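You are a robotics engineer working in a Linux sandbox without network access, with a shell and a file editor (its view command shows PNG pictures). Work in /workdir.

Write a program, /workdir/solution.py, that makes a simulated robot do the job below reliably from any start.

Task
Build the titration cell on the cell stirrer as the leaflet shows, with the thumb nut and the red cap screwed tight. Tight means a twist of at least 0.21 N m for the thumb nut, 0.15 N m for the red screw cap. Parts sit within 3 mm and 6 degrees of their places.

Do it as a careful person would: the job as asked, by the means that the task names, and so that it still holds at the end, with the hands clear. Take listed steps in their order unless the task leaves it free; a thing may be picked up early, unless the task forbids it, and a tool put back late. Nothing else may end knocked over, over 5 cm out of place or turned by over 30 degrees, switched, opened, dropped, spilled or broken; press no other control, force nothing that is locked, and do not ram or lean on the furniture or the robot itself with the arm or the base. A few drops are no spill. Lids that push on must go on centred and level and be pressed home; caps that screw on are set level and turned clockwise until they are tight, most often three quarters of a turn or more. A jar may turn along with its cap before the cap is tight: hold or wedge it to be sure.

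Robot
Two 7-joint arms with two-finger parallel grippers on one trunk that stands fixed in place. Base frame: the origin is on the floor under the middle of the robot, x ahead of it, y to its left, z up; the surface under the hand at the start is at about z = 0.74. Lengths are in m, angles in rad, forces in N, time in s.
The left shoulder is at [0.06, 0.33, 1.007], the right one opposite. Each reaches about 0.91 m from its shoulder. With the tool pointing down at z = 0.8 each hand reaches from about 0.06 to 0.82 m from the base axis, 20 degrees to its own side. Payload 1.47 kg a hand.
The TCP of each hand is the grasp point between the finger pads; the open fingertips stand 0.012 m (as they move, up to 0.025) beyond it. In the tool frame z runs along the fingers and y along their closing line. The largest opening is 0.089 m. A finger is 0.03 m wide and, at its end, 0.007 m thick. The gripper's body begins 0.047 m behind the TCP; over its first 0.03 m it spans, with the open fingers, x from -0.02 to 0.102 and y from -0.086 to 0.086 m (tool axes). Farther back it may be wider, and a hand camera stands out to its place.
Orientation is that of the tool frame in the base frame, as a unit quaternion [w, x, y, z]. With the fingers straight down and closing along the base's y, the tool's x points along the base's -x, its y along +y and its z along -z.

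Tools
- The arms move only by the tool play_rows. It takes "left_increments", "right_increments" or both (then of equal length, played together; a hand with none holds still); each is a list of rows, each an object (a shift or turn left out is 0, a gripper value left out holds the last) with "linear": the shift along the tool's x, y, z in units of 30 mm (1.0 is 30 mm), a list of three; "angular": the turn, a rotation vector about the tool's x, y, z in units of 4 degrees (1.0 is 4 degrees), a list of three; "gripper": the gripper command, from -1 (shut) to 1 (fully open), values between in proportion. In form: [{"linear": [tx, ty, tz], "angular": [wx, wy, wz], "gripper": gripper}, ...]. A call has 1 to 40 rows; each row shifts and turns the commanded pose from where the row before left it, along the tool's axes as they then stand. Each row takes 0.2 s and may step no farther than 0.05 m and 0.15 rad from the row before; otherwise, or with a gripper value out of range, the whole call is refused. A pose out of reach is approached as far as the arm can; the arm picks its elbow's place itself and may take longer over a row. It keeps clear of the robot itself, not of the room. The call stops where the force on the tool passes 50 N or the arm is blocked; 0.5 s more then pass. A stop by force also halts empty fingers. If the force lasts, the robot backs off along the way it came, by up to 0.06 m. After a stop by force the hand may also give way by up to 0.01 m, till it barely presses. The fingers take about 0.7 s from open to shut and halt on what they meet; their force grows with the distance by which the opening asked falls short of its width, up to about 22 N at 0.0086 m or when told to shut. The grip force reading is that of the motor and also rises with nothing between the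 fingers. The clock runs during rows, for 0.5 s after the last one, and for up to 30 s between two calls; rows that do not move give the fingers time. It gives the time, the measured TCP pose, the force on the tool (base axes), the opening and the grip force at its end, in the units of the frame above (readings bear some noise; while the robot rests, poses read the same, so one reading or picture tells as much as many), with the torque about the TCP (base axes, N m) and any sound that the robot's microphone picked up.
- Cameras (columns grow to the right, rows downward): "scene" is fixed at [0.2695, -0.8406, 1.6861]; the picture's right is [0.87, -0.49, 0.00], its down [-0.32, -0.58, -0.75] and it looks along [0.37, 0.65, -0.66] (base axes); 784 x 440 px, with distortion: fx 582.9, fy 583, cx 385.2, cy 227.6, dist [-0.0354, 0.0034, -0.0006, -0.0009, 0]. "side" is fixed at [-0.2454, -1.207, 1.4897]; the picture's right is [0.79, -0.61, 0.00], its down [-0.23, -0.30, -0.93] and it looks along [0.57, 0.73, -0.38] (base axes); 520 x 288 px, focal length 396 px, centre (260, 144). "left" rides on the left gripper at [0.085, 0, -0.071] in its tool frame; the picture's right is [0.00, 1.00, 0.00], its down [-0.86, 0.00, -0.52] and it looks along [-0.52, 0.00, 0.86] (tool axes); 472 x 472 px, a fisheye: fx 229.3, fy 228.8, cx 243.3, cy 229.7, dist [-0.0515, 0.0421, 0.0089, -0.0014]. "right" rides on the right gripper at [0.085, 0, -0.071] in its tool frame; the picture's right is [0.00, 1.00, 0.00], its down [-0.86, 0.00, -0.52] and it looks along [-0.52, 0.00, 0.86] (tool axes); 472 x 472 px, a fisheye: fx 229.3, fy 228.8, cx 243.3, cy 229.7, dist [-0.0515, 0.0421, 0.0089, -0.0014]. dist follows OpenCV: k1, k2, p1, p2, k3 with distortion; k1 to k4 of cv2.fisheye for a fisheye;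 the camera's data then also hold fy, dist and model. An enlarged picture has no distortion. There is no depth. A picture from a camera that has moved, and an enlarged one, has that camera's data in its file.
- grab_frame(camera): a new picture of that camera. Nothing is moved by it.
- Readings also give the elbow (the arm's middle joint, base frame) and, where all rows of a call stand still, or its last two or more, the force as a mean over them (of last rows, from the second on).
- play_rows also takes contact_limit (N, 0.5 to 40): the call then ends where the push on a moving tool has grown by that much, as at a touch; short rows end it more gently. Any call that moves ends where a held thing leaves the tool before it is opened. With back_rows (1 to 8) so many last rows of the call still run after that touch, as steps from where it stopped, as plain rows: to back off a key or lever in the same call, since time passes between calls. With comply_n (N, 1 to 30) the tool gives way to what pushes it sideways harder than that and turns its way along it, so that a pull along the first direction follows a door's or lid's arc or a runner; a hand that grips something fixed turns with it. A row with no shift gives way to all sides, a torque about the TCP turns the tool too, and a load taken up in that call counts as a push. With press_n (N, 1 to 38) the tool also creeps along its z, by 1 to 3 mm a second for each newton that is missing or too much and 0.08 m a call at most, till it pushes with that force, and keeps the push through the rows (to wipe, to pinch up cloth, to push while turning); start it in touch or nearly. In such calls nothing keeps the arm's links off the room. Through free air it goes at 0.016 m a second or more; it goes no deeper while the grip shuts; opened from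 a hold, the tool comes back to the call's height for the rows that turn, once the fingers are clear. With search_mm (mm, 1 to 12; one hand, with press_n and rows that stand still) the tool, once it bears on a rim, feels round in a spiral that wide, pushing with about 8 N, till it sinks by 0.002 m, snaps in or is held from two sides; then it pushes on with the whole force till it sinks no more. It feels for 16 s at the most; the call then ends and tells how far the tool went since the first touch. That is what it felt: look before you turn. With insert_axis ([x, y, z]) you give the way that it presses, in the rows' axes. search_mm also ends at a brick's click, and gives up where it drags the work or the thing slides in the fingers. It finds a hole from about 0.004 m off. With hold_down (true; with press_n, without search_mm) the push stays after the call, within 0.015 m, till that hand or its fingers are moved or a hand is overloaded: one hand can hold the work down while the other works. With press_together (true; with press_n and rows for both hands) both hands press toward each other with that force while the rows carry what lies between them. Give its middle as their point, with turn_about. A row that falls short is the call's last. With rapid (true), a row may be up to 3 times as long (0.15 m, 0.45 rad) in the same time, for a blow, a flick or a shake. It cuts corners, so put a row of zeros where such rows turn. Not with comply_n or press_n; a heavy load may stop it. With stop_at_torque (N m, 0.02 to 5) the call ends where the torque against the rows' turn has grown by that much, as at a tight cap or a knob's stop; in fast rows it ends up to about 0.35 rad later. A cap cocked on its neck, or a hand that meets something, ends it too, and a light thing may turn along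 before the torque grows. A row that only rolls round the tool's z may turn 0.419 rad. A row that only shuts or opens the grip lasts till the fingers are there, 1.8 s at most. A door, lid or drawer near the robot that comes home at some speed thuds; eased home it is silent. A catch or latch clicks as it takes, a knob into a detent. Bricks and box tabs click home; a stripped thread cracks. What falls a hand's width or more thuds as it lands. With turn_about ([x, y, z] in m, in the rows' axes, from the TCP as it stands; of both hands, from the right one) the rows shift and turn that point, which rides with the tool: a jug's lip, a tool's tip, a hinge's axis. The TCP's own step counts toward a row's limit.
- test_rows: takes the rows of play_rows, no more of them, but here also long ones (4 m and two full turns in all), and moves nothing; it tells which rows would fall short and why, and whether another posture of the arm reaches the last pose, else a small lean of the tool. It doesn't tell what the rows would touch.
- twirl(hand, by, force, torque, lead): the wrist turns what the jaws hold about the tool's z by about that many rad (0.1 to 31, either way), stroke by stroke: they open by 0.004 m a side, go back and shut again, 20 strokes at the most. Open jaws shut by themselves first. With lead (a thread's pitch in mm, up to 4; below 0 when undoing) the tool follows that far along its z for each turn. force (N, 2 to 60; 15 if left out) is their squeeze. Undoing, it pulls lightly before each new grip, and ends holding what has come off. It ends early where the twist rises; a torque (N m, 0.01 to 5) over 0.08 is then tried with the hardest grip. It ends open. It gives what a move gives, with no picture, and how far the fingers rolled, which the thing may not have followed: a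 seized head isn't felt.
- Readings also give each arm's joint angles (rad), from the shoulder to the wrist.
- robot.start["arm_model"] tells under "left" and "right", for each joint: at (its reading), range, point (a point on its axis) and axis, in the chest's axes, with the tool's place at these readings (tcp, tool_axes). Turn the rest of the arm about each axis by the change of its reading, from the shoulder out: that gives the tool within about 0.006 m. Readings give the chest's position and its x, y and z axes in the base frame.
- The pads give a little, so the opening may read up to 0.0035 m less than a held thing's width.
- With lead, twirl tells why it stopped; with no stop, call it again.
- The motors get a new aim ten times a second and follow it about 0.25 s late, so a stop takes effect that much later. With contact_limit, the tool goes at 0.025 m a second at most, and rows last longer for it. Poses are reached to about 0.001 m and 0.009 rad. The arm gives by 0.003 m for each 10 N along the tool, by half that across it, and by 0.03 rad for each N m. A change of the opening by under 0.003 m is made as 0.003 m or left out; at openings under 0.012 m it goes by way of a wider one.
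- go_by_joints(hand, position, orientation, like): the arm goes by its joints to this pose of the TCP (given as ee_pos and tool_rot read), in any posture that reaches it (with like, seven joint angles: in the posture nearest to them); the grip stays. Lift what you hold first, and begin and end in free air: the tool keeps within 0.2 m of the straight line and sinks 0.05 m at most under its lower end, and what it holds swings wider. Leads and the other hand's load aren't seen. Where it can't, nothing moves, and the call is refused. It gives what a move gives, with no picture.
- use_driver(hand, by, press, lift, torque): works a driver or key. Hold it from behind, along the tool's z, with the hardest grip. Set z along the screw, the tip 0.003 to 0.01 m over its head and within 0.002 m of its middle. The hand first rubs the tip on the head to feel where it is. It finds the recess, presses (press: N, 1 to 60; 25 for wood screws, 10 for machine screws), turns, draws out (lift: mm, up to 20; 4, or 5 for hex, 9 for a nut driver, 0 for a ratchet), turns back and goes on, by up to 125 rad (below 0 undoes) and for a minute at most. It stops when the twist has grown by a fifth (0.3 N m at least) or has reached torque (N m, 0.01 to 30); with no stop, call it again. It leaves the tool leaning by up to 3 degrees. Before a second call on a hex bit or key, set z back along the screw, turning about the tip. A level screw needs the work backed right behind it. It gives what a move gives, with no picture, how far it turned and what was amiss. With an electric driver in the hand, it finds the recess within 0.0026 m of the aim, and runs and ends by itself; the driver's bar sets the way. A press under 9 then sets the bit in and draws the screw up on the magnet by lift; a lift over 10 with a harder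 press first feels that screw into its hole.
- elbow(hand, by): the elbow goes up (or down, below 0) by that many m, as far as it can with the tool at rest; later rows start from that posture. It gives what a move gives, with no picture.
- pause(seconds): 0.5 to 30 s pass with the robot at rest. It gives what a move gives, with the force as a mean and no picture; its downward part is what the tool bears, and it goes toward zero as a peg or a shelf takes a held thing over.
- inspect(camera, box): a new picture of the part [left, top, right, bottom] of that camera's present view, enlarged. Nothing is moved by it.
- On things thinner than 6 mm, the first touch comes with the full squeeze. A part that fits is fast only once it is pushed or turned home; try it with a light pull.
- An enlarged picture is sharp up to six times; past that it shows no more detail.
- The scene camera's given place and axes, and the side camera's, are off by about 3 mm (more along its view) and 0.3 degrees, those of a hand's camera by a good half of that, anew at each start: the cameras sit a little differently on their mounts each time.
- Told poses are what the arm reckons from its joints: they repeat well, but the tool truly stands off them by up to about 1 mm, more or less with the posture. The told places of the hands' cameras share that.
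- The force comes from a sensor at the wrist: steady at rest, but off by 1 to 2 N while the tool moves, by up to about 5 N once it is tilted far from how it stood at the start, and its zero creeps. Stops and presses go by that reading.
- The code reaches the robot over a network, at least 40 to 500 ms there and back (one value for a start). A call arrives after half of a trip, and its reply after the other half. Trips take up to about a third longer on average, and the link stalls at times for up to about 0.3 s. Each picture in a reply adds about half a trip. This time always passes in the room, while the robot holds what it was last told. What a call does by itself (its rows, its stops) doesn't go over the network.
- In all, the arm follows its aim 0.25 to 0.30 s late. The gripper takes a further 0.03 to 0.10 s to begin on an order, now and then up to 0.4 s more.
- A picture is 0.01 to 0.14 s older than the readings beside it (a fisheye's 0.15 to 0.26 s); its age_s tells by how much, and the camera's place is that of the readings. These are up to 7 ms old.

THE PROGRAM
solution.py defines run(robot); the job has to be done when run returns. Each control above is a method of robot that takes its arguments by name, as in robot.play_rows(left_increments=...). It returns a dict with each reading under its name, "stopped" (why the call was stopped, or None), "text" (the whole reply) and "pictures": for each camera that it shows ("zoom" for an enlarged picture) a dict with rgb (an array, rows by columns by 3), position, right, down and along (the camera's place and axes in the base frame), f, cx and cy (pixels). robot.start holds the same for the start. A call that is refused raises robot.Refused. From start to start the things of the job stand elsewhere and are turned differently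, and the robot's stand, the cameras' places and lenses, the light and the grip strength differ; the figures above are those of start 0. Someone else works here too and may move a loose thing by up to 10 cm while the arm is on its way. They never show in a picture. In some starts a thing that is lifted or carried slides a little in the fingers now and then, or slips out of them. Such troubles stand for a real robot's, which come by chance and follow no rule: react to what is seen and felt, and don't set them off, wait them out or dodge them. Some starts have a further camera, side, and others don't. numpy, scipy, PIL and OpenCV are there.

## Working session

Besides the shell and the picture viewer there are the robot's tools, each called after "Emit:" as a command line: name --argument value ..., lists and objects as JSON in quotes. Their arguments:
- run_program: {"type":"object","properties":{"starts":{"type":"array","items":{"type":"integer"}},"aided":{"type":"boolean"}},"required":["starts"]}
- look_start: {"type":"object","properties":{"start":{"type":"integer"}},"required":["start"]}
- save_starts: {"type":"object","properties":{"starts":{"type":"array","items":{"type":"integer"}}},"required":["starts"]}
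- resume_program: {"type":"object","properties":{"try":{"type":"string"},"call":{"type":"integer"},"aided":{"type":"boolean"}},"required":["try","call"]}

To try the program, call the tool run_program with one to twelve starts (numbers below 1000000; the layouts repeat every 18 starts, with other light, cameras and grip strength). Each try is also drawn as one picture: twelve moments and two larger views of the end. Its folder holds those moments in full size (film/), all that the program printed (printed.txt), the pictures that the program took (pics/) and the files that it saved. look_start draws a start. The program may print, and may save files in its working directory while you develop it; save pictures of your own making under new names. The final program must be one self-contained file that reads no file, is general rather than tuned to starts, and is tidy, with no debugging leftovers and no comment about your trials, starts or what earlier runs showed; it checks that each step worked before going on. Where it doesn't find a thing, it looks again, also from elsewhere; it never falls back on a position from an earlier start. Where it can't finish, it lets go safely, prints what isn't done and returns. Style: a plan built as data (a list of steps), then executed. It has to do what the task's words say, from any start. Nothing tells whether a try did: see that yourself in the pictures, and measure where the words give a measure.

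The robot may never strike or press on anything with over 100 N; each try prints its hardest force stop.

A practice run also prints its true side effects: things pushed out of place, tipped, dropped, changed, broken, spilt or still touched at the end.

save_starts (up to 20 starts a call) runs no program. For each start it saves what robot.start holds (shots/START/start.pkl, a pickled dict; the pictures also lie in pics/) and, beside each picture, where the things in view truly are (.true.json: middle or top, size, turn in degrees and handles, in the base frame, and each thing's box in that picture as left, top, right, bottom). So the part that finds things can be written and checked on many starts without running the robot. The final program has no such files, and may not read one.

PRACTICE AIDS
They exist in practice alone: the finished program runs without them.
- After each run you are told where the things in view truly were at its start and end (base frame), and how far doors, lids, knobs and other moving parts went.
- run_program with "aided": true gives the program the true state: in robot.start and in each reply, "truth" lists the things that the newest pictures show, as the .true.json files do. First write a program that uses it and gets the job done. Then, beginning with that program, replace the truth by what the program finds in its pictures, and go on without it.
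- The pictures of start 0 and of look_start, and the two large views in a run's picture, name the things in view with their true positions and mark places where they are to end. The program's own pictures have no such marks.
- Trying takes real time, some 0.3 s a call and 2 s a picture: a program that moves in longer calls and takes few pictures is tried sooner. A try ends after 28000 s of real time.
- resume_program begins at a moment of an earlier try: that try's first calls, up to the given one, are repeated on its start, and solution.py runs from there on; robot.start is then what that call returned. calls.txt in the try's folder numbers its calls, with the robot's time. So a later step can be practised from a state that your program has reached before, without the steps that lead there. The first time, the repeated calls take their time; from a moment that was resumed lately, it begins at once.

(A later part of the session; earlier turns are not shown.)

```bash
cd /workdir && cat src/d_hand.py src/e_room.py
```

```text
# ---------------------------------------------------------------- hands and arms

CAMERA = np.array([85.0, 0.0, -71.0]) * MM
MOUNT = pose_of(CAMERA, (0, np.radians(-31.12), 0)) @ spin(np.pi / 2)      # its axes: right, down and along
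FULL_OPENING = 0.089
ELBOW_LIMIT = 0.356     # farther to the left, the elbow may meet the wall


def fingertip(opening):
    """How far the fingertips stand beyond the TCP."""
    return np.sqrt(0.055 ** 2 - (opening / 2 - 0.0095) ** 2) - 0.030


def finger_boxes(opening):
    """Plates, spines, knuckles and linkages of both fingers, as pairs of corners in the tool frame."""
    boxes = [[(-16, 0, -40), (16, 7, 0)], [(-8.3, 7, -40), (8.3, 13.5, -8)], [(-14, 2, -58), (14, 17, -39)]]
    boxes += [[(-14, 10 + 7 * k, -80), (14, 17 + 7 * k, -44 - 6.5 * k)] for k in (1, 2, 3, 4)]
    boxes = MM * np.array(boxes) + (0, opening / 2, fingertip(opening))
    return np.sort(np.concatenate([boxes, boxes * (1, -1, 1)]), axis=1)


PALM, *BACK_OF_HAND = MM * np.array([[(-22, -51, -150), (38, 51, -47)], [(-58, -19, -125), (-33, 19, -82)],
                                     [(75, -16, -104), (115, 16, -66)], [(-50, -50, -290), (50, 50, -150)]])


def hand_points(opening, spacing):
    """Points on those faces of the hand and the wrist that may look down, sparser toward the back."""
    faces = []
    for low, high in (*finger_boxes(opening), PALM, *BACK_OF_HAND):
        step = spacing * max(1.0, (PALM[1, 2] - high[2]) / 0.03 + 1) * np.array([1, 1, 1.6])
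        faces += [lattice((*low[:2], high[2]), high, step), lattice(low, (low[0], *high[1:]), step)]
    return np.concatenate(faces)


def camera_equations(tools, point):
    """Least squares for a camera's error, given looks at one point from several tool poses.

    Gives the normal matrix, and how the error would shift the point's apparent place from the mean, in each look.
    """
    rays, axes = (point - carry(tools, CAMERA[None])), np.swapaxes(tools[:, :3, :3], 1, 2)
    moves = np.concatenate([axes, np.cross(axes, rays)], 1)
    shifts = np.swapaxes(moves[..., 2:] * rays[..., :2] / rays[..., 2:] - moves[..., :2], 1, 2)
    shifts = (shifts - shifts.mean(0)).reshape(-1, 6)
    return shifts.T @ shifts + np.diag((0.2 * MM / np.repeat([2 * MM, 0.003], 3)) ** 2), shifts


class Kinematics:
    """Joint angles and poses of one arm. Postures are solved with the elbow upright, in the arm's own plane."""

    def __init__(self, model, chest):
        self.told = np.array(model["at"])
        self.points = np.array(model["point"]) + chest
        self.axes = np.array(model["axis"]) / norm(model["axis"], axis=1, keepdims=True)
        self.tool = pose_of(np.add(model["tcp"], chest), Rotation.from_matrix(model["tool_axes"]).inv().as_rotvec())

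    def forward(self, angles):
        """For rows of angles: the tool's poses, and a point on each joint's axis with that axis."""
        pose, points, axes = np.tile(np.eye(4), (len(angles), 1, 1)), [], []
        for point, axis, change in zip(self.points, self.axes, (angles - self.told).T):
            points.append(carry(pose, point[None])[:, 0])
            axes.append(pose[:, :3, :3] @ axis)
            pose = pose @ pose_of(point, np.outer(change, axis)) @ pose_of(-point)
        return pose @ self.tool, np.stack(points, 1), np.stack(axes, 1)

    def solve(self, poses):
        """Angles for poses, and how much each posture strains the arm (infinite if it is out of reach)."""
        shape, poses = poses.shape[:-2], poses.reshape(-1, 4, 4)
        wrist = poses[:, :3, 3] - 0.247 * poses[:, :3, 2] - self.points[0]
        angles = np.tile([0.0, 0.2, 0.0, 1.6, 0.0, 1.2, 0.0], (len(poses), 1))
        angles[:, 0] = np.arctan2(wrist[:, 1], wrist[:, 0]) * self.axes[0, 2]
        tool, _, axes = self.forward(angles)
        wanted = inverse(tool) @ poses
        angles[:, 6] = np.arctan2(wanted[:, 1, 0], wanted[:, 0, 0]) * (axes[:, 6] * tool[:, :3, 2]).sum(1)
        for _ in range(14):
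            tool, points, axes = self.forward(angles)
            error = np.c_[poses[:, :3, 3] - tool[:, :3, 3], 0.25 * rotvec_of(poses @ inverse(tool))]
            moves = np.concatenate([np.cross(axes, tool[:, None, :3, 3] - points), 0.25 * axes], 2)
            moves[:, 2] = 0
            damped = np.swapaxes(moves, 1, 2) @ moves + 1e-4 * np.eye(6)
            step = (moves @ np.linalg.solve(damped, error[..., None]))[..., 0]
            angles += step * 0.4 / np.abs(step).max(1, keepdims=True).clip(0.4)
        elbow, bend, roll = angles[:, 3], angles[:, 5], np.abs(angles[:, 6])
        # how near the arm is to each of its limits: 1 at the limit, 0 where it is at ease
        near = np.max([(0.8 - elbow) / 0.25, (elbow - 2.6) / 0.3, (0.4 - bend) / 0.25, (roll - 2.2) / 0.5,
                       (points[:, 3, 1] - ELBOW_LIMIT) / 0.012 + 1], 0).clip(0)
        strain = 3 * (1.1 - elbow).clip(0) + 0.1 * roll + 8 * near ** 2
        strain[(near > 1) | (norm(error, axis=1) > MM)] = np.inf
        return angles.reshape(shape + (7,)), strain.reshape(shape)


@dataclass
class Load:
    """A part in a hand, and where it was taken from."""
    name: str
    in_hand: np.ndarray     # its pose in the tool frame
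    support: str            # what it stood in; None for the table
    origin: np.ndarray      # its pose on that

    @property
    def kind(self):
        return KINDS[self.name]


class Arm:
    """The moves, the touch and the sight of one arm."""

    def __init__(self, robot, side, readings):
        self.robot, self.side, self.readings = robot, side, readings
        self.kinematics = Kinematics(robot.start["arm_model"][side], robot.start["chest position"])
        self.outward = 1 if side == "left" else -1
        self.home = pose_of((0.22, 0.33 * self.outward, 1.15)) @ attitude(0.0, 0.26)
        self.hub = pose_of((0.45, 0.28 * self.outward, 1.12)) @ attitude(0.0, 0.26)
        self.mount = MOUNT                          # the camera's pose in the tool frame
        self.white = None                           # the table's colour, as this camera shows it
        self.load = None                            # the part that it holds
        self.aim = self.pose                        # the commanded pose

    def read(self, what):
        return np.array(self.readings[f"{self.side}_{what}"])

    @property
    def pose(self):
        return pose_of(self.read("ee_pos"), Rotation.from_quat(np.roll(self.read("tool_rot"), -1)).as_rotvec())

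    @property
    def holds(self):
        return self.load is not None and self.read("width") / MM > self.load.kind.grip.width - 5

    def call(self, control, may_stop=False, **arguments):
        try:
            reply = getattr(self.robot, control)(**arguments)
        except self.robot.Refused as refusal:
            raise Trouble(f"the {self.side} arm refused a move: {refusal}") from refusal
        self.readings.update(reply)
        if reply["stopped"]:
            self.aim = self.pose
        if self.load and not self.holds:
            raise Trouble(f"the {self.load.name} slipped out of the fingers")
        if reply["stopped"] and not may_stop:
            raise Trouble(f"the {self.side} arm was stopped: {reply['stopped']}")
        return reply

    def play(self, rows, **options):
        """Plays rows; tells whether one of the options ended them early."""
        may_stop = bool(options.keys() - {"turn_about"})
        for first in range(0, len(rows), 40):
            arguments = {f"{self.side}_increments": rows[first:first + 40], **options}
            if self.call("play_rows", may_stop, **arguments)["stopped"]:
                return True
        return False

    def follow(self, poses, **options):
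        """Moves the tool through poses, one row for each."""
        steps, self.aim = inverse(np.r_[[self.aim], poses[:-1]]) @ poses, poses[-1]
        rows = [{"linear": (step[:3, 3] / 0.03).tolist(), "angular": (rotvec_of(step) / np.radians(4)).tolist()}
                for step in steps]
        return self.play(rows, **options)

    def glide(self, goal, stride=0.015, **options):
        """Moves the tool along a straight line."""
        shift, turn = (goal - self.aim)[:3, 3], rotvec_of(goal @ inverse(self.aim))
        count = int(max(norm(shift) / stride, norm(turn) / 0.12)) + 1
        return self.follow(nudged(self.aim, np.outer(np.arange(1, count + 1) / count, np.r_[shift, turn])), **options)

    def sink_to(self, height, force=5.0):
        """Lowers the TCP gently to a height or to a touch; gives how far short of the height it is."""
        far = lift(height - self.aim[2, 3]) @ self.aim
        if self.aim[2, 3] - height < 0.03 or not self.glide(lift(0.018) @ far, 0.005, contact_limit=force):
            self.glide(far, 0.003, contact_limit=force)
        return self.pose[2, 3] - height

    def feel(self):
        """Feels round for the hole under the held part and lets the part sink into it."""
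        self.play([{}] * 8, press_n=8, search_mm=4, insert_axis=(-self.aim[2, :3]).tolist())
        self.aim = self.pose

    def press_along(self, shift, force):
        """Presses down on what the held part touches and moves sideways meanwhile."""
        count = int(norm(shift) / MM) + 1
        rows = [{}] * 5 + [{"linear": (shift @ self.aim[:3, :3] / count / 0.03).tolist()}] * count + [{}] * 2
        self.play(rows, press_n=force, insert_axis=(-self.aim[2, :3]).tolist())
        self.aim = self.pose

    def ease(self, idle):
        """Rises until the tool no longer presses; `idle` is what it bears in free air."""
        for _ in range(5):
            push = self.read("wrist_force")[2] - idle
            if push > 1.2:
                self.glide(lift(0.45 * MM * push) @ self.aim)
        self.aim = self.pose

    def turn(self, pivot, angle, **options):
        """Turns the tool clockwise about the vertical through a point of the tool frame."""
        count = int(abs(angle) / 0.135) + 1
        row = {"angular": (-self.aim[2, :3] * angle / count / np.radians(4)).tolist()}
        stopped = self.play([row] * count, turn_about=pivot.tolist(), **options)
        self.aim = self.pose
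        return stopped

    def twist(self, pivot):
        """The torque that the tool feels about the vertical through a point of the tool frame."""
        return (self.read("wrist_torque") - np.cross(self.pose[:3, :3] @ pivot, self.read("wrist_force")))[2]

    def swing(self, pose, angles):
        quaternion = np.roll(Rotation.from_matrix(pose[:3, :3]).as_quat(), 1)
        self.call("go_by_joints", hand=self.side, position=pose[:3, 3].tolist(), orientation=quaternion.tolist(),
                  like=angles.tolist())
        self.aim = pose

    def open_to(self, opening):
        self.play([{"gripper": float(np.clip(2 * opening / FULL_OPENING - 1, -1, 1))}])

    def rest(self):
        self.call("pause", seconds=0.5)

    def screens(self, with_load=True):
        """Outlines of what the hand and its load hide from the camera."""
        boxes = [*finger_boxes(self.read("width")), PALM]
        hulls = [lattice(box.min(0) - MM, box.max(0) + MM) for box in boxes]
        if self.load and with_load:
            hulls += [carry(self.load.in_hand, solid.hull()) for solid in self.load.kind.body]
        return [carry(self.pose, hull) for hull in hulls]

    def look(self, points, margin, screens=()):
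        """An enlarged picture that takes in the points and a margin round them."""
        lens, camera = self.robot.start["pictures"][self.side], self.pose @ self.mount
        right, down, along = carry(inverse(camera), points).T
        aside = np.hypot(right, down) + 1e-9
        pixels = np.c_[right, down] * (lens["f"] * np.arctan2(aside, along) / aside)[:, None] + (lens["cx"], lens["cy"])
        half = np.clip(np.ptp(pixels, axis=0).max() / 2 + lens["f"] * margin / np.hypot(aside, along).mean(), 40, 140)
        middle = np.clip((pixels.min(0) + pixels.max(0)) / 2, half, len(lens["rgb"]) - half)
        corner, size = (middle - half).astype(int), int(2 * half)
        picture = self.call("inspect", camera=self.side, box=np.r_[corner, corner + size].tolist())["pictures"]["zoom"]
        return View(picture, camera, screens, self.white)


# ---------------------------------------------------------------- the room: where things are, and ways round them

LEANS = np.radians(np.arange(0, 41, 5))
HEADINGS = np.radians(np.arange(0, 360, 10))
OFFSETS = np.array([-9.0, -4.5, 0.0, 4.5, 9.0])     # of a part's axis from the middle of the pads, mm
TALLEST = TABLE + 0.11                              # no loose part reaches higher
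TO_TAKE, TO_LEAVE = 10 * MM, 5 * MM                 # how much wider than a part the fingers open
NEIGHBOUR = Kind((Solid(5, 0, 30, at=(0, -300), half=(400, 290)), Solid(5, 0, 270, at=(250, -350), half=(150, 290))))
RESTING_HAND = Kind((Solid(100, 0, 900),))


def grasps_of(grip):
    """Tool poses in a part's frame, by lean, offset and heading, and how poor a hold each gives."""
    sine = np.sin(LEANS)[:, None]
    crossing = grip.floor + (OFFSETS + 16) * sine       # the height at which the pads' end crosses the part's axis
    overlap = np.minimum(grip.top - crossing, (15 - OFFSETS) / (sine + 1e-6))
    anchors = pose_of(np.r_[grip.at, 0] * MM) @ lift(crossing * MM)
    tools = pose_of(-np.outer(OFFSETS * MM, [1, 0, 0]) - fingertip(grip.width * MM) * UP)
    poses = anchors[:, :, None] @ attitude(HEADINGS[None, None], LEANS[:, None, None]) @ tools[None, :, None]
    cost = 1.7 * LEANS[:, None] + np.abs(OFFSETS + 12 * sine) / 15 + 0.3 * (6 - overlap).clip(0)
    # a part held off its middle would tip between the fingers unless they close along that line
    tipping = 0.04 * np.abs(np.c_[np.cos(HEADINGS), np.sin(HEADINGS)] @ grip.at)
    return poses, np.where(overlap < 3, np.inf, cost)[..., None] + tipping


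class Room:
    """What is known of the things on the table, and the planning that goes by it."""

    def __init__(self, arms):
        self.arms = arms
        self.where = {}     # poses of the things that are not in a hand
        self.on = {}        # what a thing stands in or on, if not the table

    def frame(self, name):
        """A thing's pose; the base frame for None, which stands for the table."""
        return self.where[name] if name else np.eye(4)

    def move(self, name, pose):
        """Notes a thing's new pose, and those of the things that stand on it."""
        for other in [other for other, base in self.on.items() if base == name]:
            self.move(other, pose @ inverse(self.where[name]) @ self.where[other])
        self.where[name] = pose

    def stack_under(self, name):
        """A thing and what it stands on, down to the one that stands on the table."""
        return [name] + (self.stack_under(self.on[name]) if name in self.on else [])

    def found(self, name, pose):
        """Notes a thing's new pose, and shifts along all that stands with it."""
        lowest = self.stack_under(name)[-1]
        self.move(lowest, pose @ inverse(self.where[name]) @ self.where[lowest])

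    def screens(self, name):
        """Outlines of what may stand between a camera and the upper edges of a thing."""
        level = carry(self.where[name], KINDS[name].rim)[:, 2].min()
        hulls = [carry(pose, solid.hull()) for other, pose in self.where.items() if other != name
                 for solid in KINDS[other].body if np.isinf(solid.wall)]
        return [np.maximum(hull, (-np.inf, -np.inf, level)) for hull in hulls if hull[:, 2].max() > level + 2 * MM]

    def clearance(self, arm, poses, points, without=None, upward=1.0):
        """For each tool pose, the smallest gap between points of the tool frame and anything else."""
        points = carry(poses.astype(np.float32), points.astype(np.float32))
        x, y, z = points.reshape(-1, 3).T
        gaps = np.minimum(np.minimum(FRONT_WALL - x, LEFT_WALL - y), np.minimum(upward * (z - TABLE), FAR))
        things = [(KINDS[name], pose) for name, pose in self.where.items() if name != without]
        things += [(RESTING_HAND, pose_of((*other.home[:2, 3], TABLE))) for other in self.arms if other is not arm]
        for kind, pose in things + [(NEIGHBOUR, pose_of((0.6, -0.42, TABLE)))]:
            gaps = np.minimum(gaps, kind.gap(pose, points.reshape(-1, 3), upward))
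        return gaps.reshape(points.shape[:-1]).min(-1)

    def moving_points(self, arm):
        points = hand_points(arm.read("width"), 0.009)
        return np.r_[points, carry(arm.load.in_hand, arm.load.kind.points)] if arm.load else points

    def above(self, arm, pose):
        """The lowest pose straight over this one at which the hand and its load are in free air."""
        poses = lift(np.arange(0.01, 0.2, 0.005)) @ pose
        gaps = self.clearance(arm, poses, self.moving_points(arm)).clip(max=0.018)
        return poses[np.argmax(gaps - 0.001 * (arm.kinematics.solve(poses)[1] - 2).clip(0))]

    def route(self, arm, goal):
        """Poses and postures through which the arm gets to a pose by its joints, clear of everything."""
        def raised(pose):
            inward = (arm.kinematics.points[0] - pose[:3, 3]) * (1, 1, 0)
            return [pose_of(height * (UP + slant * inward / norm(inward))) @ pose
                    for height in (0.03, 0.06, 0.1, 0.15, 0.2) for slant in (0.0, 0.5)]

        stops = np.array([arm.pose, *raised(arm.pose), arm.hub, *raised(goal), goal])
        angles, strain = arm.kinematics.solve(stops)
        if np.isinf(strain[-1]):
            raise Trouble(f"the {arm.side} arm does not reach its goal")
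        angles[0], points = arm.read("joint angles"), self.moving_points(arm)
        elbow_limit = max(ELBOW_LIMIT, arm.read("elbow")[1] + 3 * MM)
        needed = min(0.014, 0.8 * self.clearance(arm, stops[[0, -1]], points).min())

        @cache
        def is_free(first, second):
            tools, joints, _ = arm.kinematics.forward(np.linspace(angles[first], angles[second], 30))
            tools[:, :3, 3] += np.linspace(*(stops[[first, second], :3, 3] - tools[[0, -1], :3, 3]), 30)
            return joints[:, 3, 1].max() < elbow_limit and self.clearance(arm, tools, points).min() > needed

        usable = np.flatnonzero(np.isfinite(strain))
        choices = [[[]] + [[stop] for stop in usable if low <= stop < high]
                   for low, high in itertools.pairwise((1, 11, 12, 22))]
        routes = [[0, *sum(via, []), 22] for via in itertools.product(*choices)]
        routes.sort(key=lambda route: (norm(np.diff(stops[route, :3, 3], axis=0), axis=1) + 0.03).sum())
        for route in routes:
            if all(is_free(*leg) for leg in itertools.pairwise(route)):
                return list(zip(stops[route[1:]], angles[route[1:]]))
        raise Trouble(f"the {arm.side} arm has no free way to its goal")

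    def hidden(self, arm, poses, name):
        """For each tool pose, the share of a thing's edges that the fingers, the load or other things hide."""
        targets = carry(self.where[name], KINDS[name].rim)
        eyes = carry(poses, CAMERA[None])
        sights = eyes[:, :, None] + (targets - eyes)[:, :, None] * np.linspace(0.1, 0.96, 36)[:, None]
        sights = sights.reshape(len(poses), -1, 3)
        hidden = np.min([KINDS[other].gap(at, sights.reshape(-1, 3)) for other, at in self.where.items()
                         if other != name], 0) < 0
        local = carry(inverse(poses), sights).reshape(-1, 3)
        for low, high in finger_boxes(arm.read("width")):
            hidden |= ((local > low - MM) & (local < high + MM)).all(1)
        if arm.load:
            local = carry(inverse(arm.load.in_hand), local)
            hidden |= (arm.load.kind.gap(np.eye(4), local) < 2 * MM) & (local[:, 2] > 0)
        return hidden.reshape(len(poses), len(targets), -1).any(2).mean(1)

    def vantage(self, arm, pose, name):
        """A pose near this one from which the camera sees a thing past the load and the other things."""
        heading = spin(np.arctan2(pose[1, 0], pose[0, 0]))
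        shifts = carry(heading, lattice((-0.12, -0.09, 0.0), (0.0, 0.09, 0.12), 0.0301))
        poses = pose_of(shifts) @ pose
        toward = carry(inverse(poses) @ self.where[name], KINDS[name].rim).mean(1) - CAMERA
        askew = np.arccos(toward @ MOUNT[:3, 2] / norm(toward, axis=1) * 0.999)
        cost = 4 * self.hidden(arm, poses, name) + 6 * norm(shifts, axis=1) + askew ** 2
        cost += 0.3 * arm.kinematics.solve(poses)[1]
        cost[self.clearance(arm, poses, self.moving_points(arm)) < 0.015] = np.inf
        return poses[cost.argmin()] if np.isfinite(cost.min()) else pose

    def plan_calibration(self, arm):
        """A thing, and tool poses over it from which looks at it tell the most about the camera's error."""
        options = []
        for name in set(self.where) - {"rack", "leaflet", "glass", "black electrode", "drying tube"}:
            point, chosen = carry(self.where[name], KINDS[name].rim).mean(0), []
            level = max(self.where[name][2, 3] + KINDS[name].height, TALLEST) + 0.05
            for back in (0.0, CAMERA[0]):
                poses = pose_of((*point[:2], level)) @ attitude(HEADINGS, 0.0) @ pose_of((-back, 0, 0))
                angles, strain = arm.kinematics.solve(poses)
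                usable = np.flatnonzero((strain < 1.5) & (self.hidden(arm, poses, name) < 0.15)
                                        & (self.clearance(arm, poses, self.moving_points(arm)) > 0.015))
                usable = usable[np.argsort(angles[usable, 6] * (-1 if back else 1))]
                chosen += [poses[index] for index in usable[::max(1, (len(usable) - 1) // 2)]]
            if len(chosen) > 3:
                options.append((-np.linalg.slogdet(camera_equations(np.array(chosen), point)[0])[1], name, chosen))
        return cheapest(options, f"the {arm.side} camera has nothing to be set by")

    def effort(self, arm, name, tools, spare, headroom):
        """The cost of working on a part at tool poses (by lean, offset and heading) and of rising from there."""
        plain = tools[:, tools.shape[1] // 2, None]
        strain = arm.kinematics.solve(np.array([plain, lift(headroom) @ plain]))[1].max(0)
        cost = np.repeat(strain, tools.shape[1], 1)
        points = hand_points(min(FULL_OPENING, KINDS[name].grip.width * MM + spare), 0.0045)
        gaps = self.clearance(arm, tools[np.isfinite(cost)], points, without=name, upward=3.0)
        cost[np.isfinite(cost)] += np.where(gaps > 0.3 * MM, 4 * MM / gaps.clip(0.3 * MM), np.inf)
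        return cost

    def headroom(self, name):
        """How far over its grasp the hand waits for a last look at a part."""
        kind, foot = KINDS[name], self.where[name][2, 3]
        return max(foot + kind.height, TALLEST) - foot - kind.grip.floor * MM

    def plan_transfer(self, name, seat, depth):
        """The arm, and its tool's pose in the part's frame, that move a part best."""
        kind, (grasps, hold) = KINDS[name], grasps_of(KINDS[name].grip)
        options = []
        for arm in self.arms:
            taking = hold + self.effort(arm, name, self.where[name] @ grasps, TO_TAKE, self.headroom(name))
            leaving = self.effort(arm, name, seat @ grasps, TO_LEAVE, depth + 0.03)
            total = taking + (leaving.min(2, keepdims=True) if kind.round else leaving)
            options.append((total.min(), arm, grasps[np.unravel_index(total.argmin(), total.shape)]))
        return cheapest(options, f"no grasp takes the {name} to its place")

    def plan_seating(self, arm, seat, depth, drag=(0.0, 0.0, 0.0)):
        """The best turn for the held part at a seat; if it is to drag, the fingers should close along that way."""
        load = arm.load
        if not load.kind.round:
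            return np.eye(4)
        tools = lift(2.5 * MM) @ seat @ spin(HEADINGS) @ inverse(load.in_hand)
        cost = self.effort(arm, load.name, tools[None, None], TO_LEAVE, depth + 0.03)[0, 0]
        cost += 6 * norm(np.cross(tools[:, :3, 1], drag), axis=1) ** 2
        return cheapest(zip(cost, spin(HEADINGS)), f"the {load.name} cannot be brought to its place")[0]

    def plan_strokes(self, name, tight):
        """The arm, its tool's pose in a screw part's frame at the start of a stroke, and the stroke's angle."""
        grasps, hold = grasps_of(KINDS[name].grip)
        options = []
        for arm in self.arms:
            worst = cost = hold + self.effort(arm, name, tight @ grasps, TO_TAKE, 0.04)
            for count in range(1, 14):
                worst = np.maximum(worst, np.roll(cost, count, 2))
                best = np.unravel_index(worst.argmin(), worst.shape)
                options.append((worst[best] + 12 / count, arm, grasps[best], count * HEADINGS[1]))
        return cheapest(options, f"no grasp turns the {name}")


def cheapest(options, complaint):
    cost, *choice = min(options, key=lambda option: option[0], default=[np.inf])
    if np.isinf(cost):
        raise Trouble(complaint)
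    return choice
```

```bash
cd /workdir && cat src/f_job.py
```

```text
# ---------------------------------------------------------------- skills

SURVEY_SPOTS = {"left": np.array([(0.70, 0.28), (0.46, 0.28), (0.62, 0.06)]),
                "right": np.array([(0.70, -0.20), (0.46, -0.26), (0.46, 0.0)])}
SEEN, LIKELY, SURE = 0.33, 0.45, 0.6    # likenesses: of a thing in its place, and of one that a search has found
CLOSE_SCALES = MM * np.array([3.0, 1.5, 0.7])
TRIAL_SPOTS = [spin(2.4 * count)[:3, 0] * np.sqrt(count) * 0.8 * MM for count in range(20)]     # a sunflower spiral


def apart(name, first, second):
    """How far two poses of a thing are apart, at those of its edges where that is the most."""
    return norm(carry(first - second, KINDS[name].rim), axis=1).max()


class Job:
    """The skills of which the steps are made."""

    def __init__(self, robot):
        readings = dict(robot.start)
        self.arms = [Arm(robot, side, readings) for side in ("left", "right")]
        self.room = Room(self.arms)
        self.where = self.room.where

    def go(self, arm, goal):
        if not np.allclose(goal, arm.aim):
            for pose, angles in self.room.route(arm, goal):
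                arm.swing(pose, angles)

    def rise(self, arm):
        arm.glide(self.room.above(arm, arm.aim), 0.008)

    def park(self, arm):
        if norm(arm.pose[:3, 3] - arm.home[:3, 3]) > 0.02:
            self.go(arm, arm.home)

    def make_way_for(self, arm):
        for other in self.arms:
            if other is not arm:
                self.park(other)

    # -------- finding things

    def overlook(self, arm, spot):
        """A wide picture from high over a spot of the table, or from as near to that as the arm gets."""
        shoulder = arm.kinematics.points[0, :2]
        heading = np.arctan2(*(spot - shoulder)[::-1])
        shifts, turns = lattice((-0.15, -0.12), (0.15, 0.12), 0.0301), np.array([0.0, -0.5, 0.5])
        poses = (pose_of(np.c_[spot + shifts, np.full(len(shifts), 1.16)])[:, None] @ attitude(heading + turns, 0.26)
                 @ pose_of(-CAMERA))
        cost = arm.kinematics.solve(poses)[1] + 12 * norm(shifts, axis=1)[:, None] + 0.4 * np.abs(turns)
        self.go(arm, poses[np.unravel_index(cost.argmin(), cost.shape)])
        arm.rest()
        return arm.look(np.array([[*spot, TABLE]]), 0.22, arm.screens())

    def survey(self, shift):
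        """Pictures of the whole bench."""
        views = []
        for arm in self.arms:
            arm.open_to(FULL_OPENING)
            for spot in SURVEY_SPOTS[arm.side] + shift:
                views.append(self.overlook(arm, spot))
                arm.white = views[-1].white
            self.park(arm)
        return views

    def find_kit(self):
        for shift in ((0.0, 0.0), (0.04, -0.05), (-0.04, 0.03)):
            views = self.survey(shift)
            for name in set(LOOSE) - set(self.where):
                stance = lift(TABLE) @ (LEAFLET_STANCE if name == "leaflet" else np.eye(4))
                pose, score = search(views, KINDS[name], stance, BENCH)
                if score > LIKELY:
                    self.where[name] = pose
            if set(LOOSE) <= set(self.where):
                break
        else:
            raise Trouble(f"not to be seen: {', '.join(sorted(set(LOOSE) - set(self.where)))}")

        def filled(rack):
            return {name: pose_of(carry(rack, MM * np.array([slot]))[0]) for name, slot in RACKED.items()}

        self.where.update(max(map(filled, self.where["rack"] @ HALF_TURNS), key=lambda parts: sum(
            likeness(views, KINDS[name].edges, pose[None], 4 * MM)[0] for name, pose in parts.items())))
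        self.room.on.update(dict.fromkeys(RACKED, "rack"))

    def search_again(self, view, name, reach):
        """The best pose in a picture for a thing that has been moved, with its likeness."""
        old = self.where[name]
        area = np.clip(old[:2, 3] + [[-reach], [reach]], *BENCH)
        pose, score = search([view], KINDS[name], lift(old[2, 3]), area)
        if KINDS[name].round:
            pose[:3, :3] = old[:3, :3]
        elif name == "rack":
            pose = max(pose @ HALF_TURNS, key=lambda turned: turned[:3, 0] @ old[:3, 0])
        return pose, score

    def review(self, arm, spot):
        """Looks down on a spot and notes what has been moved round it; tells whether all was in its place."""
        view, unmoved = self.overlook(arm, spot), True
        for name, old in list(self.where.items()):
            kind = KINDS[name]
            if name in self.room.on or name == "leaflet" or norm(old[:2, 3] - spot) > 0.2:
                continue
            if likeness([view], kind.edges, old[None], max(4, kind.grain) * MM)[0] < 0.3:
                pose, score = self.search_again(view, name, 0.12)
                if score > SURE:
                    self.room.found(name, pose)
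                    unmoved = False
        return unmoved

    def seek(self, arm, name):
        """Looks for a thing that is no longer where it was: round that place, then all over the bench."""
        stack = self.room.stack_under(name)
        name = next((other for other in stack if not KINDS[other].round), stack[-1])
        finds = []
        for spot in (self.where[name][:2, 3], *SURVEY_SPOTS[arm.side]):
            finds.append(self.search_again(self.overlook(arm, spot), name, np.inf))
            if finds[-1][1] > SURE:
                break
        pose, score = max(finds, key=lambda find: find[1])
        if score > LIKELY:
            self.room.found(name, pose)
        elif score < SEEN / 2 or apart(name, pose, self.where[name]) > 8 * MM:
            raise Trouble(f"the {name} is not to be seen")

    def measure(self, arm, name):
        """Takes a close look at a thing where it should be; gives its pose, or None if it is not there."""
        kind = KINDS[name]
        arm.rest()
        view = arm.look(carry(self.where[name], kind.rim), 0.015, arm.screens() + self.room.screens(name))
        nearby = pose_of(MM * lattice((-9, -9, 0), (9, 9, 0), 3)) @ self.where[name]
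        pose = nearby[likeness([view], kind.edges, nearby, 3 * MM).argmax()]
        pose, _ = refine([view], kind.edges, pose, ways_on_table(kind), CLOSE_SCALES)
        seen = likeness([view], kind.edges, pose[None], 2 * MM)[0] > SEEN
        return pose if seen and norm((pose - self.where[name])[:3, 3]) < 12 * MM else None

    def check_hold(self, arm):
        """Looks whether the held part has swivelled in the fingers, and if so notes how it now sits."""
        kind, held = arm.load.kind, arm.pose @ arm.load.in_hand
        lever = held[:3, :3] @ np.r_[kind.grip.at, 0] * MM
        ways = np.array([[*UP, 0, 0, 0], np.r_[np.cross(lever, UP), UP] / kind.extent])
        arm.rest()
        view = arm.look(carry(held, kind.points), 0.012, arm.screens(with_load=False))
        pose, score = refine([view], kind.edges, held, ways, CLOSE_SCALES)
        if score > SEEN / 2 and norm(rotvec_of(pose @ inverse(held))) > 0.02:
            arm.load.in_hand = inverse(arm.pose) @ pose

    def confirm(self, arm, name, pose):
        """Notes a thing's place as seen from a tool pose; tells whether it was about where it was thought to be."""
        self.go(arm, pose)
        seen = self.measure(arm, name)
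        if seen is None:
            self.go(arm, self.room.vantage(arm, lift(0.05) @ pose, name))
            seen = self.measure(arm, name)
        if seen is None:
            self.seek(arm, name)
            return False
        shift = apart(name, seen, self.where[name])
        self.room.found(name, seen)
        return shift < 8 * MM

    def sight(self, arm, name, near):
        """Finds a thing's exact place from a vantage near the pose that `near` gives."""
        for _ in range(3):
            if self.confirm(arm, name, self.room.vantage(arm, near(), name)):
                return
        raise Trouble(f"the {name} does not stay where it is seen")

    # -------- handling things

    def close_on(self, arm, name, grasp):
        """Lowers the open fingers round a part and grips it; gives the part's pose in the tool frame."""
        grip, goal = KINDS[name].grip, self.where[name] @ grasp
        arm.glide(lift(arm.aim[2, 3] - goal[2, 3]) @ goal)
        if arm.sink_to(goal[2, 3], 6.0) > 3 * MM:
            raise Trouble(f"a finger met something beside the {name}")
        arm.open_to(0.0)
        if not -4 < arm.read("width") / MM - grip.width < 1.5:
            raise Trouble(f"the fingers did not close on the {name}")
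        in_hand = inverse(arm.pose) @ self.where[name]
        in_hand[1, 3] -= carry(in_hand, MM * np.r_[grip.at, grip.top][None])[0, 1]
        return in_hand

    def take(self, name, destination, depth):
        """Picks a part up for the pose that `destination` gives; gives the arm that holds it."""
        reviewed = False
        for _ in range(5):
            arm, grasp = self.room.plan_transfer(name, destination(), depth)
            self.make_way_for(arm)
            if not reviewed:
                reviewed = True
                if not self.review(arm, self.where[name][:2, 3]):
                    continue
            arm.open_to(KINDS[name].grip.width * MM + TO_TAKE)
            hover = self.room.above(arm, lift(self.room.headroom(name)) @ self.where[name] @ grasp)
            if self.confirm(arm, name, hover):
                self.go(arm, hover)
                in_hand = self.close_on(arm, name, grasp)
                support = self.room.on.pop(name, None)
                del self.where[name]
                arm.load = Load(name, in_hand, support, inverse(self.room.frame(support)) @ arm.pose @ in_hand)
                self.rise(arm)
                return arm
        raise Trouble(f"the {name} does not stay where it is seen")

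    def aim_at(self, arm, base, seat, depth, drag=(0.0, 0.0, 0.0)):
        """Sights a base and the held part; gives the tool's pose that brings the part to a seat on that base."""
        def goal():
            return self.room.frame(base) @ seat @ turn @ inverse(arm.load.in_hand)

        turn = self.room.plan_seating(arm, self.room.frame(base) @ seat, depth, drag)
        if base:
            self.sight(arm, base, lambda: self.room.above(arm, lift(depth) @ goal()))
        if not arm.load.kind.round:
            self.check_hold(arm)
        return goal()

    def thread_on(self, arm, goal, depth):
        """Tries spots round the goal by light touches until the held part slips over its post; gives the goal there."""
        for spot in TRIAL_SPOTS:
            entry = pose_of(spot) @ lift(depth) @ goal
            arm.glide(lift(arm.aim[2, 3] - entry[2, 3]) @ entry)
            if not arm.glide(lift(-10 * MM) @ entry, 0.0013, contact_limit=2.5):
                return lift(-depth) @ entry
            arm.glide(lift(max(4 * MM, entry[2, 3] + 2 * MM - arm.aim[2, 3])) @ arm.aim)
        raise Trouble(f"the {arm.load.name} does not go over its post")

    def lower(self, arm, goal, depth):
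        """Lowers the held part until it bears, into a hole if `depth` is given; tells whether it is home.

        A part that has slid in the fingers is home while the tool is a little short of its goal, or past it.
        """
        def sink():
            return arm.sink_to(goal[2, 3] - 8 * MM) - 8 * MM

        self.go(arm, self.room.above(arm, lift(depth) @ goal))
        idle = arm.read("wrist_force")[2]
        if depth and not arm.load.kind.round:
            goal = self.thread_on(arm, goal, depth)
        short = sink()
        if depth and short > 1.5 * MM and arm.load.kind.round:
            arm.feel()
            short = sink()
        arm.ease(idle)
        return -5 * MM < short < np.clip((depth or np.inf) - 3 * MM, 1.5 * MM, 6 * MM)

    def let_go(self, arm, support, seat):
        """Leaves the held part at a seat on its support: opens the fingers a little and draws them straight up."""
        load, arm.load = arm.load, None
        self.where[load.name] = self.room.frame(support) @ seat
        if support:
            self.room.on[load.name] = support
        arm.open_to(load.kind.grip.width * MM + TO_LEAVE)
        self.rise(arm)

    def check_seat(self, arm, name, tolerance):
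        """Looks, if need be from several heights, whether a part is where it was left."""
        for height in (0.0, 0.05, 0.05):
            self.go(arm, self.room.vantage(arm, lift(height) @ arm.aim, name))
            pose = self.measure(arm, name)
            if pose is not None and apart(name, pose, self.where[name]) < tolerance:
                return
        raise Trouble(f"the {name} is not seen in its place")

    def put_back(self, arm):
        load = arm.load
        depth = RACK_TOP - load.origin[2, 3] if load.support == "rack" else 0.0
        for _ in range(3):
            self.rise(arm)
            if self.lower(arm, self.aim_at(arm, load.support, load.origin, depth), depth):
                break
        self.let_go(arm, load.support, load.origin)

    def recover(self):
        """Leaves both hands empty and in free air."""
        for arm in self.arms:
            arm.aim = arm.pose
            if arm.holds:
                self.put_back(arm)
            elif arm.load:
                self.let_go(arm, arm.load.support, arm.load.origin)
            elif arm.pose[2, 3] < 1.05:
                arm.open_to(arm.read("width") + TO_LEAVE * (arm.read("finger_force") > 3))
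                self.rise(arm)
```

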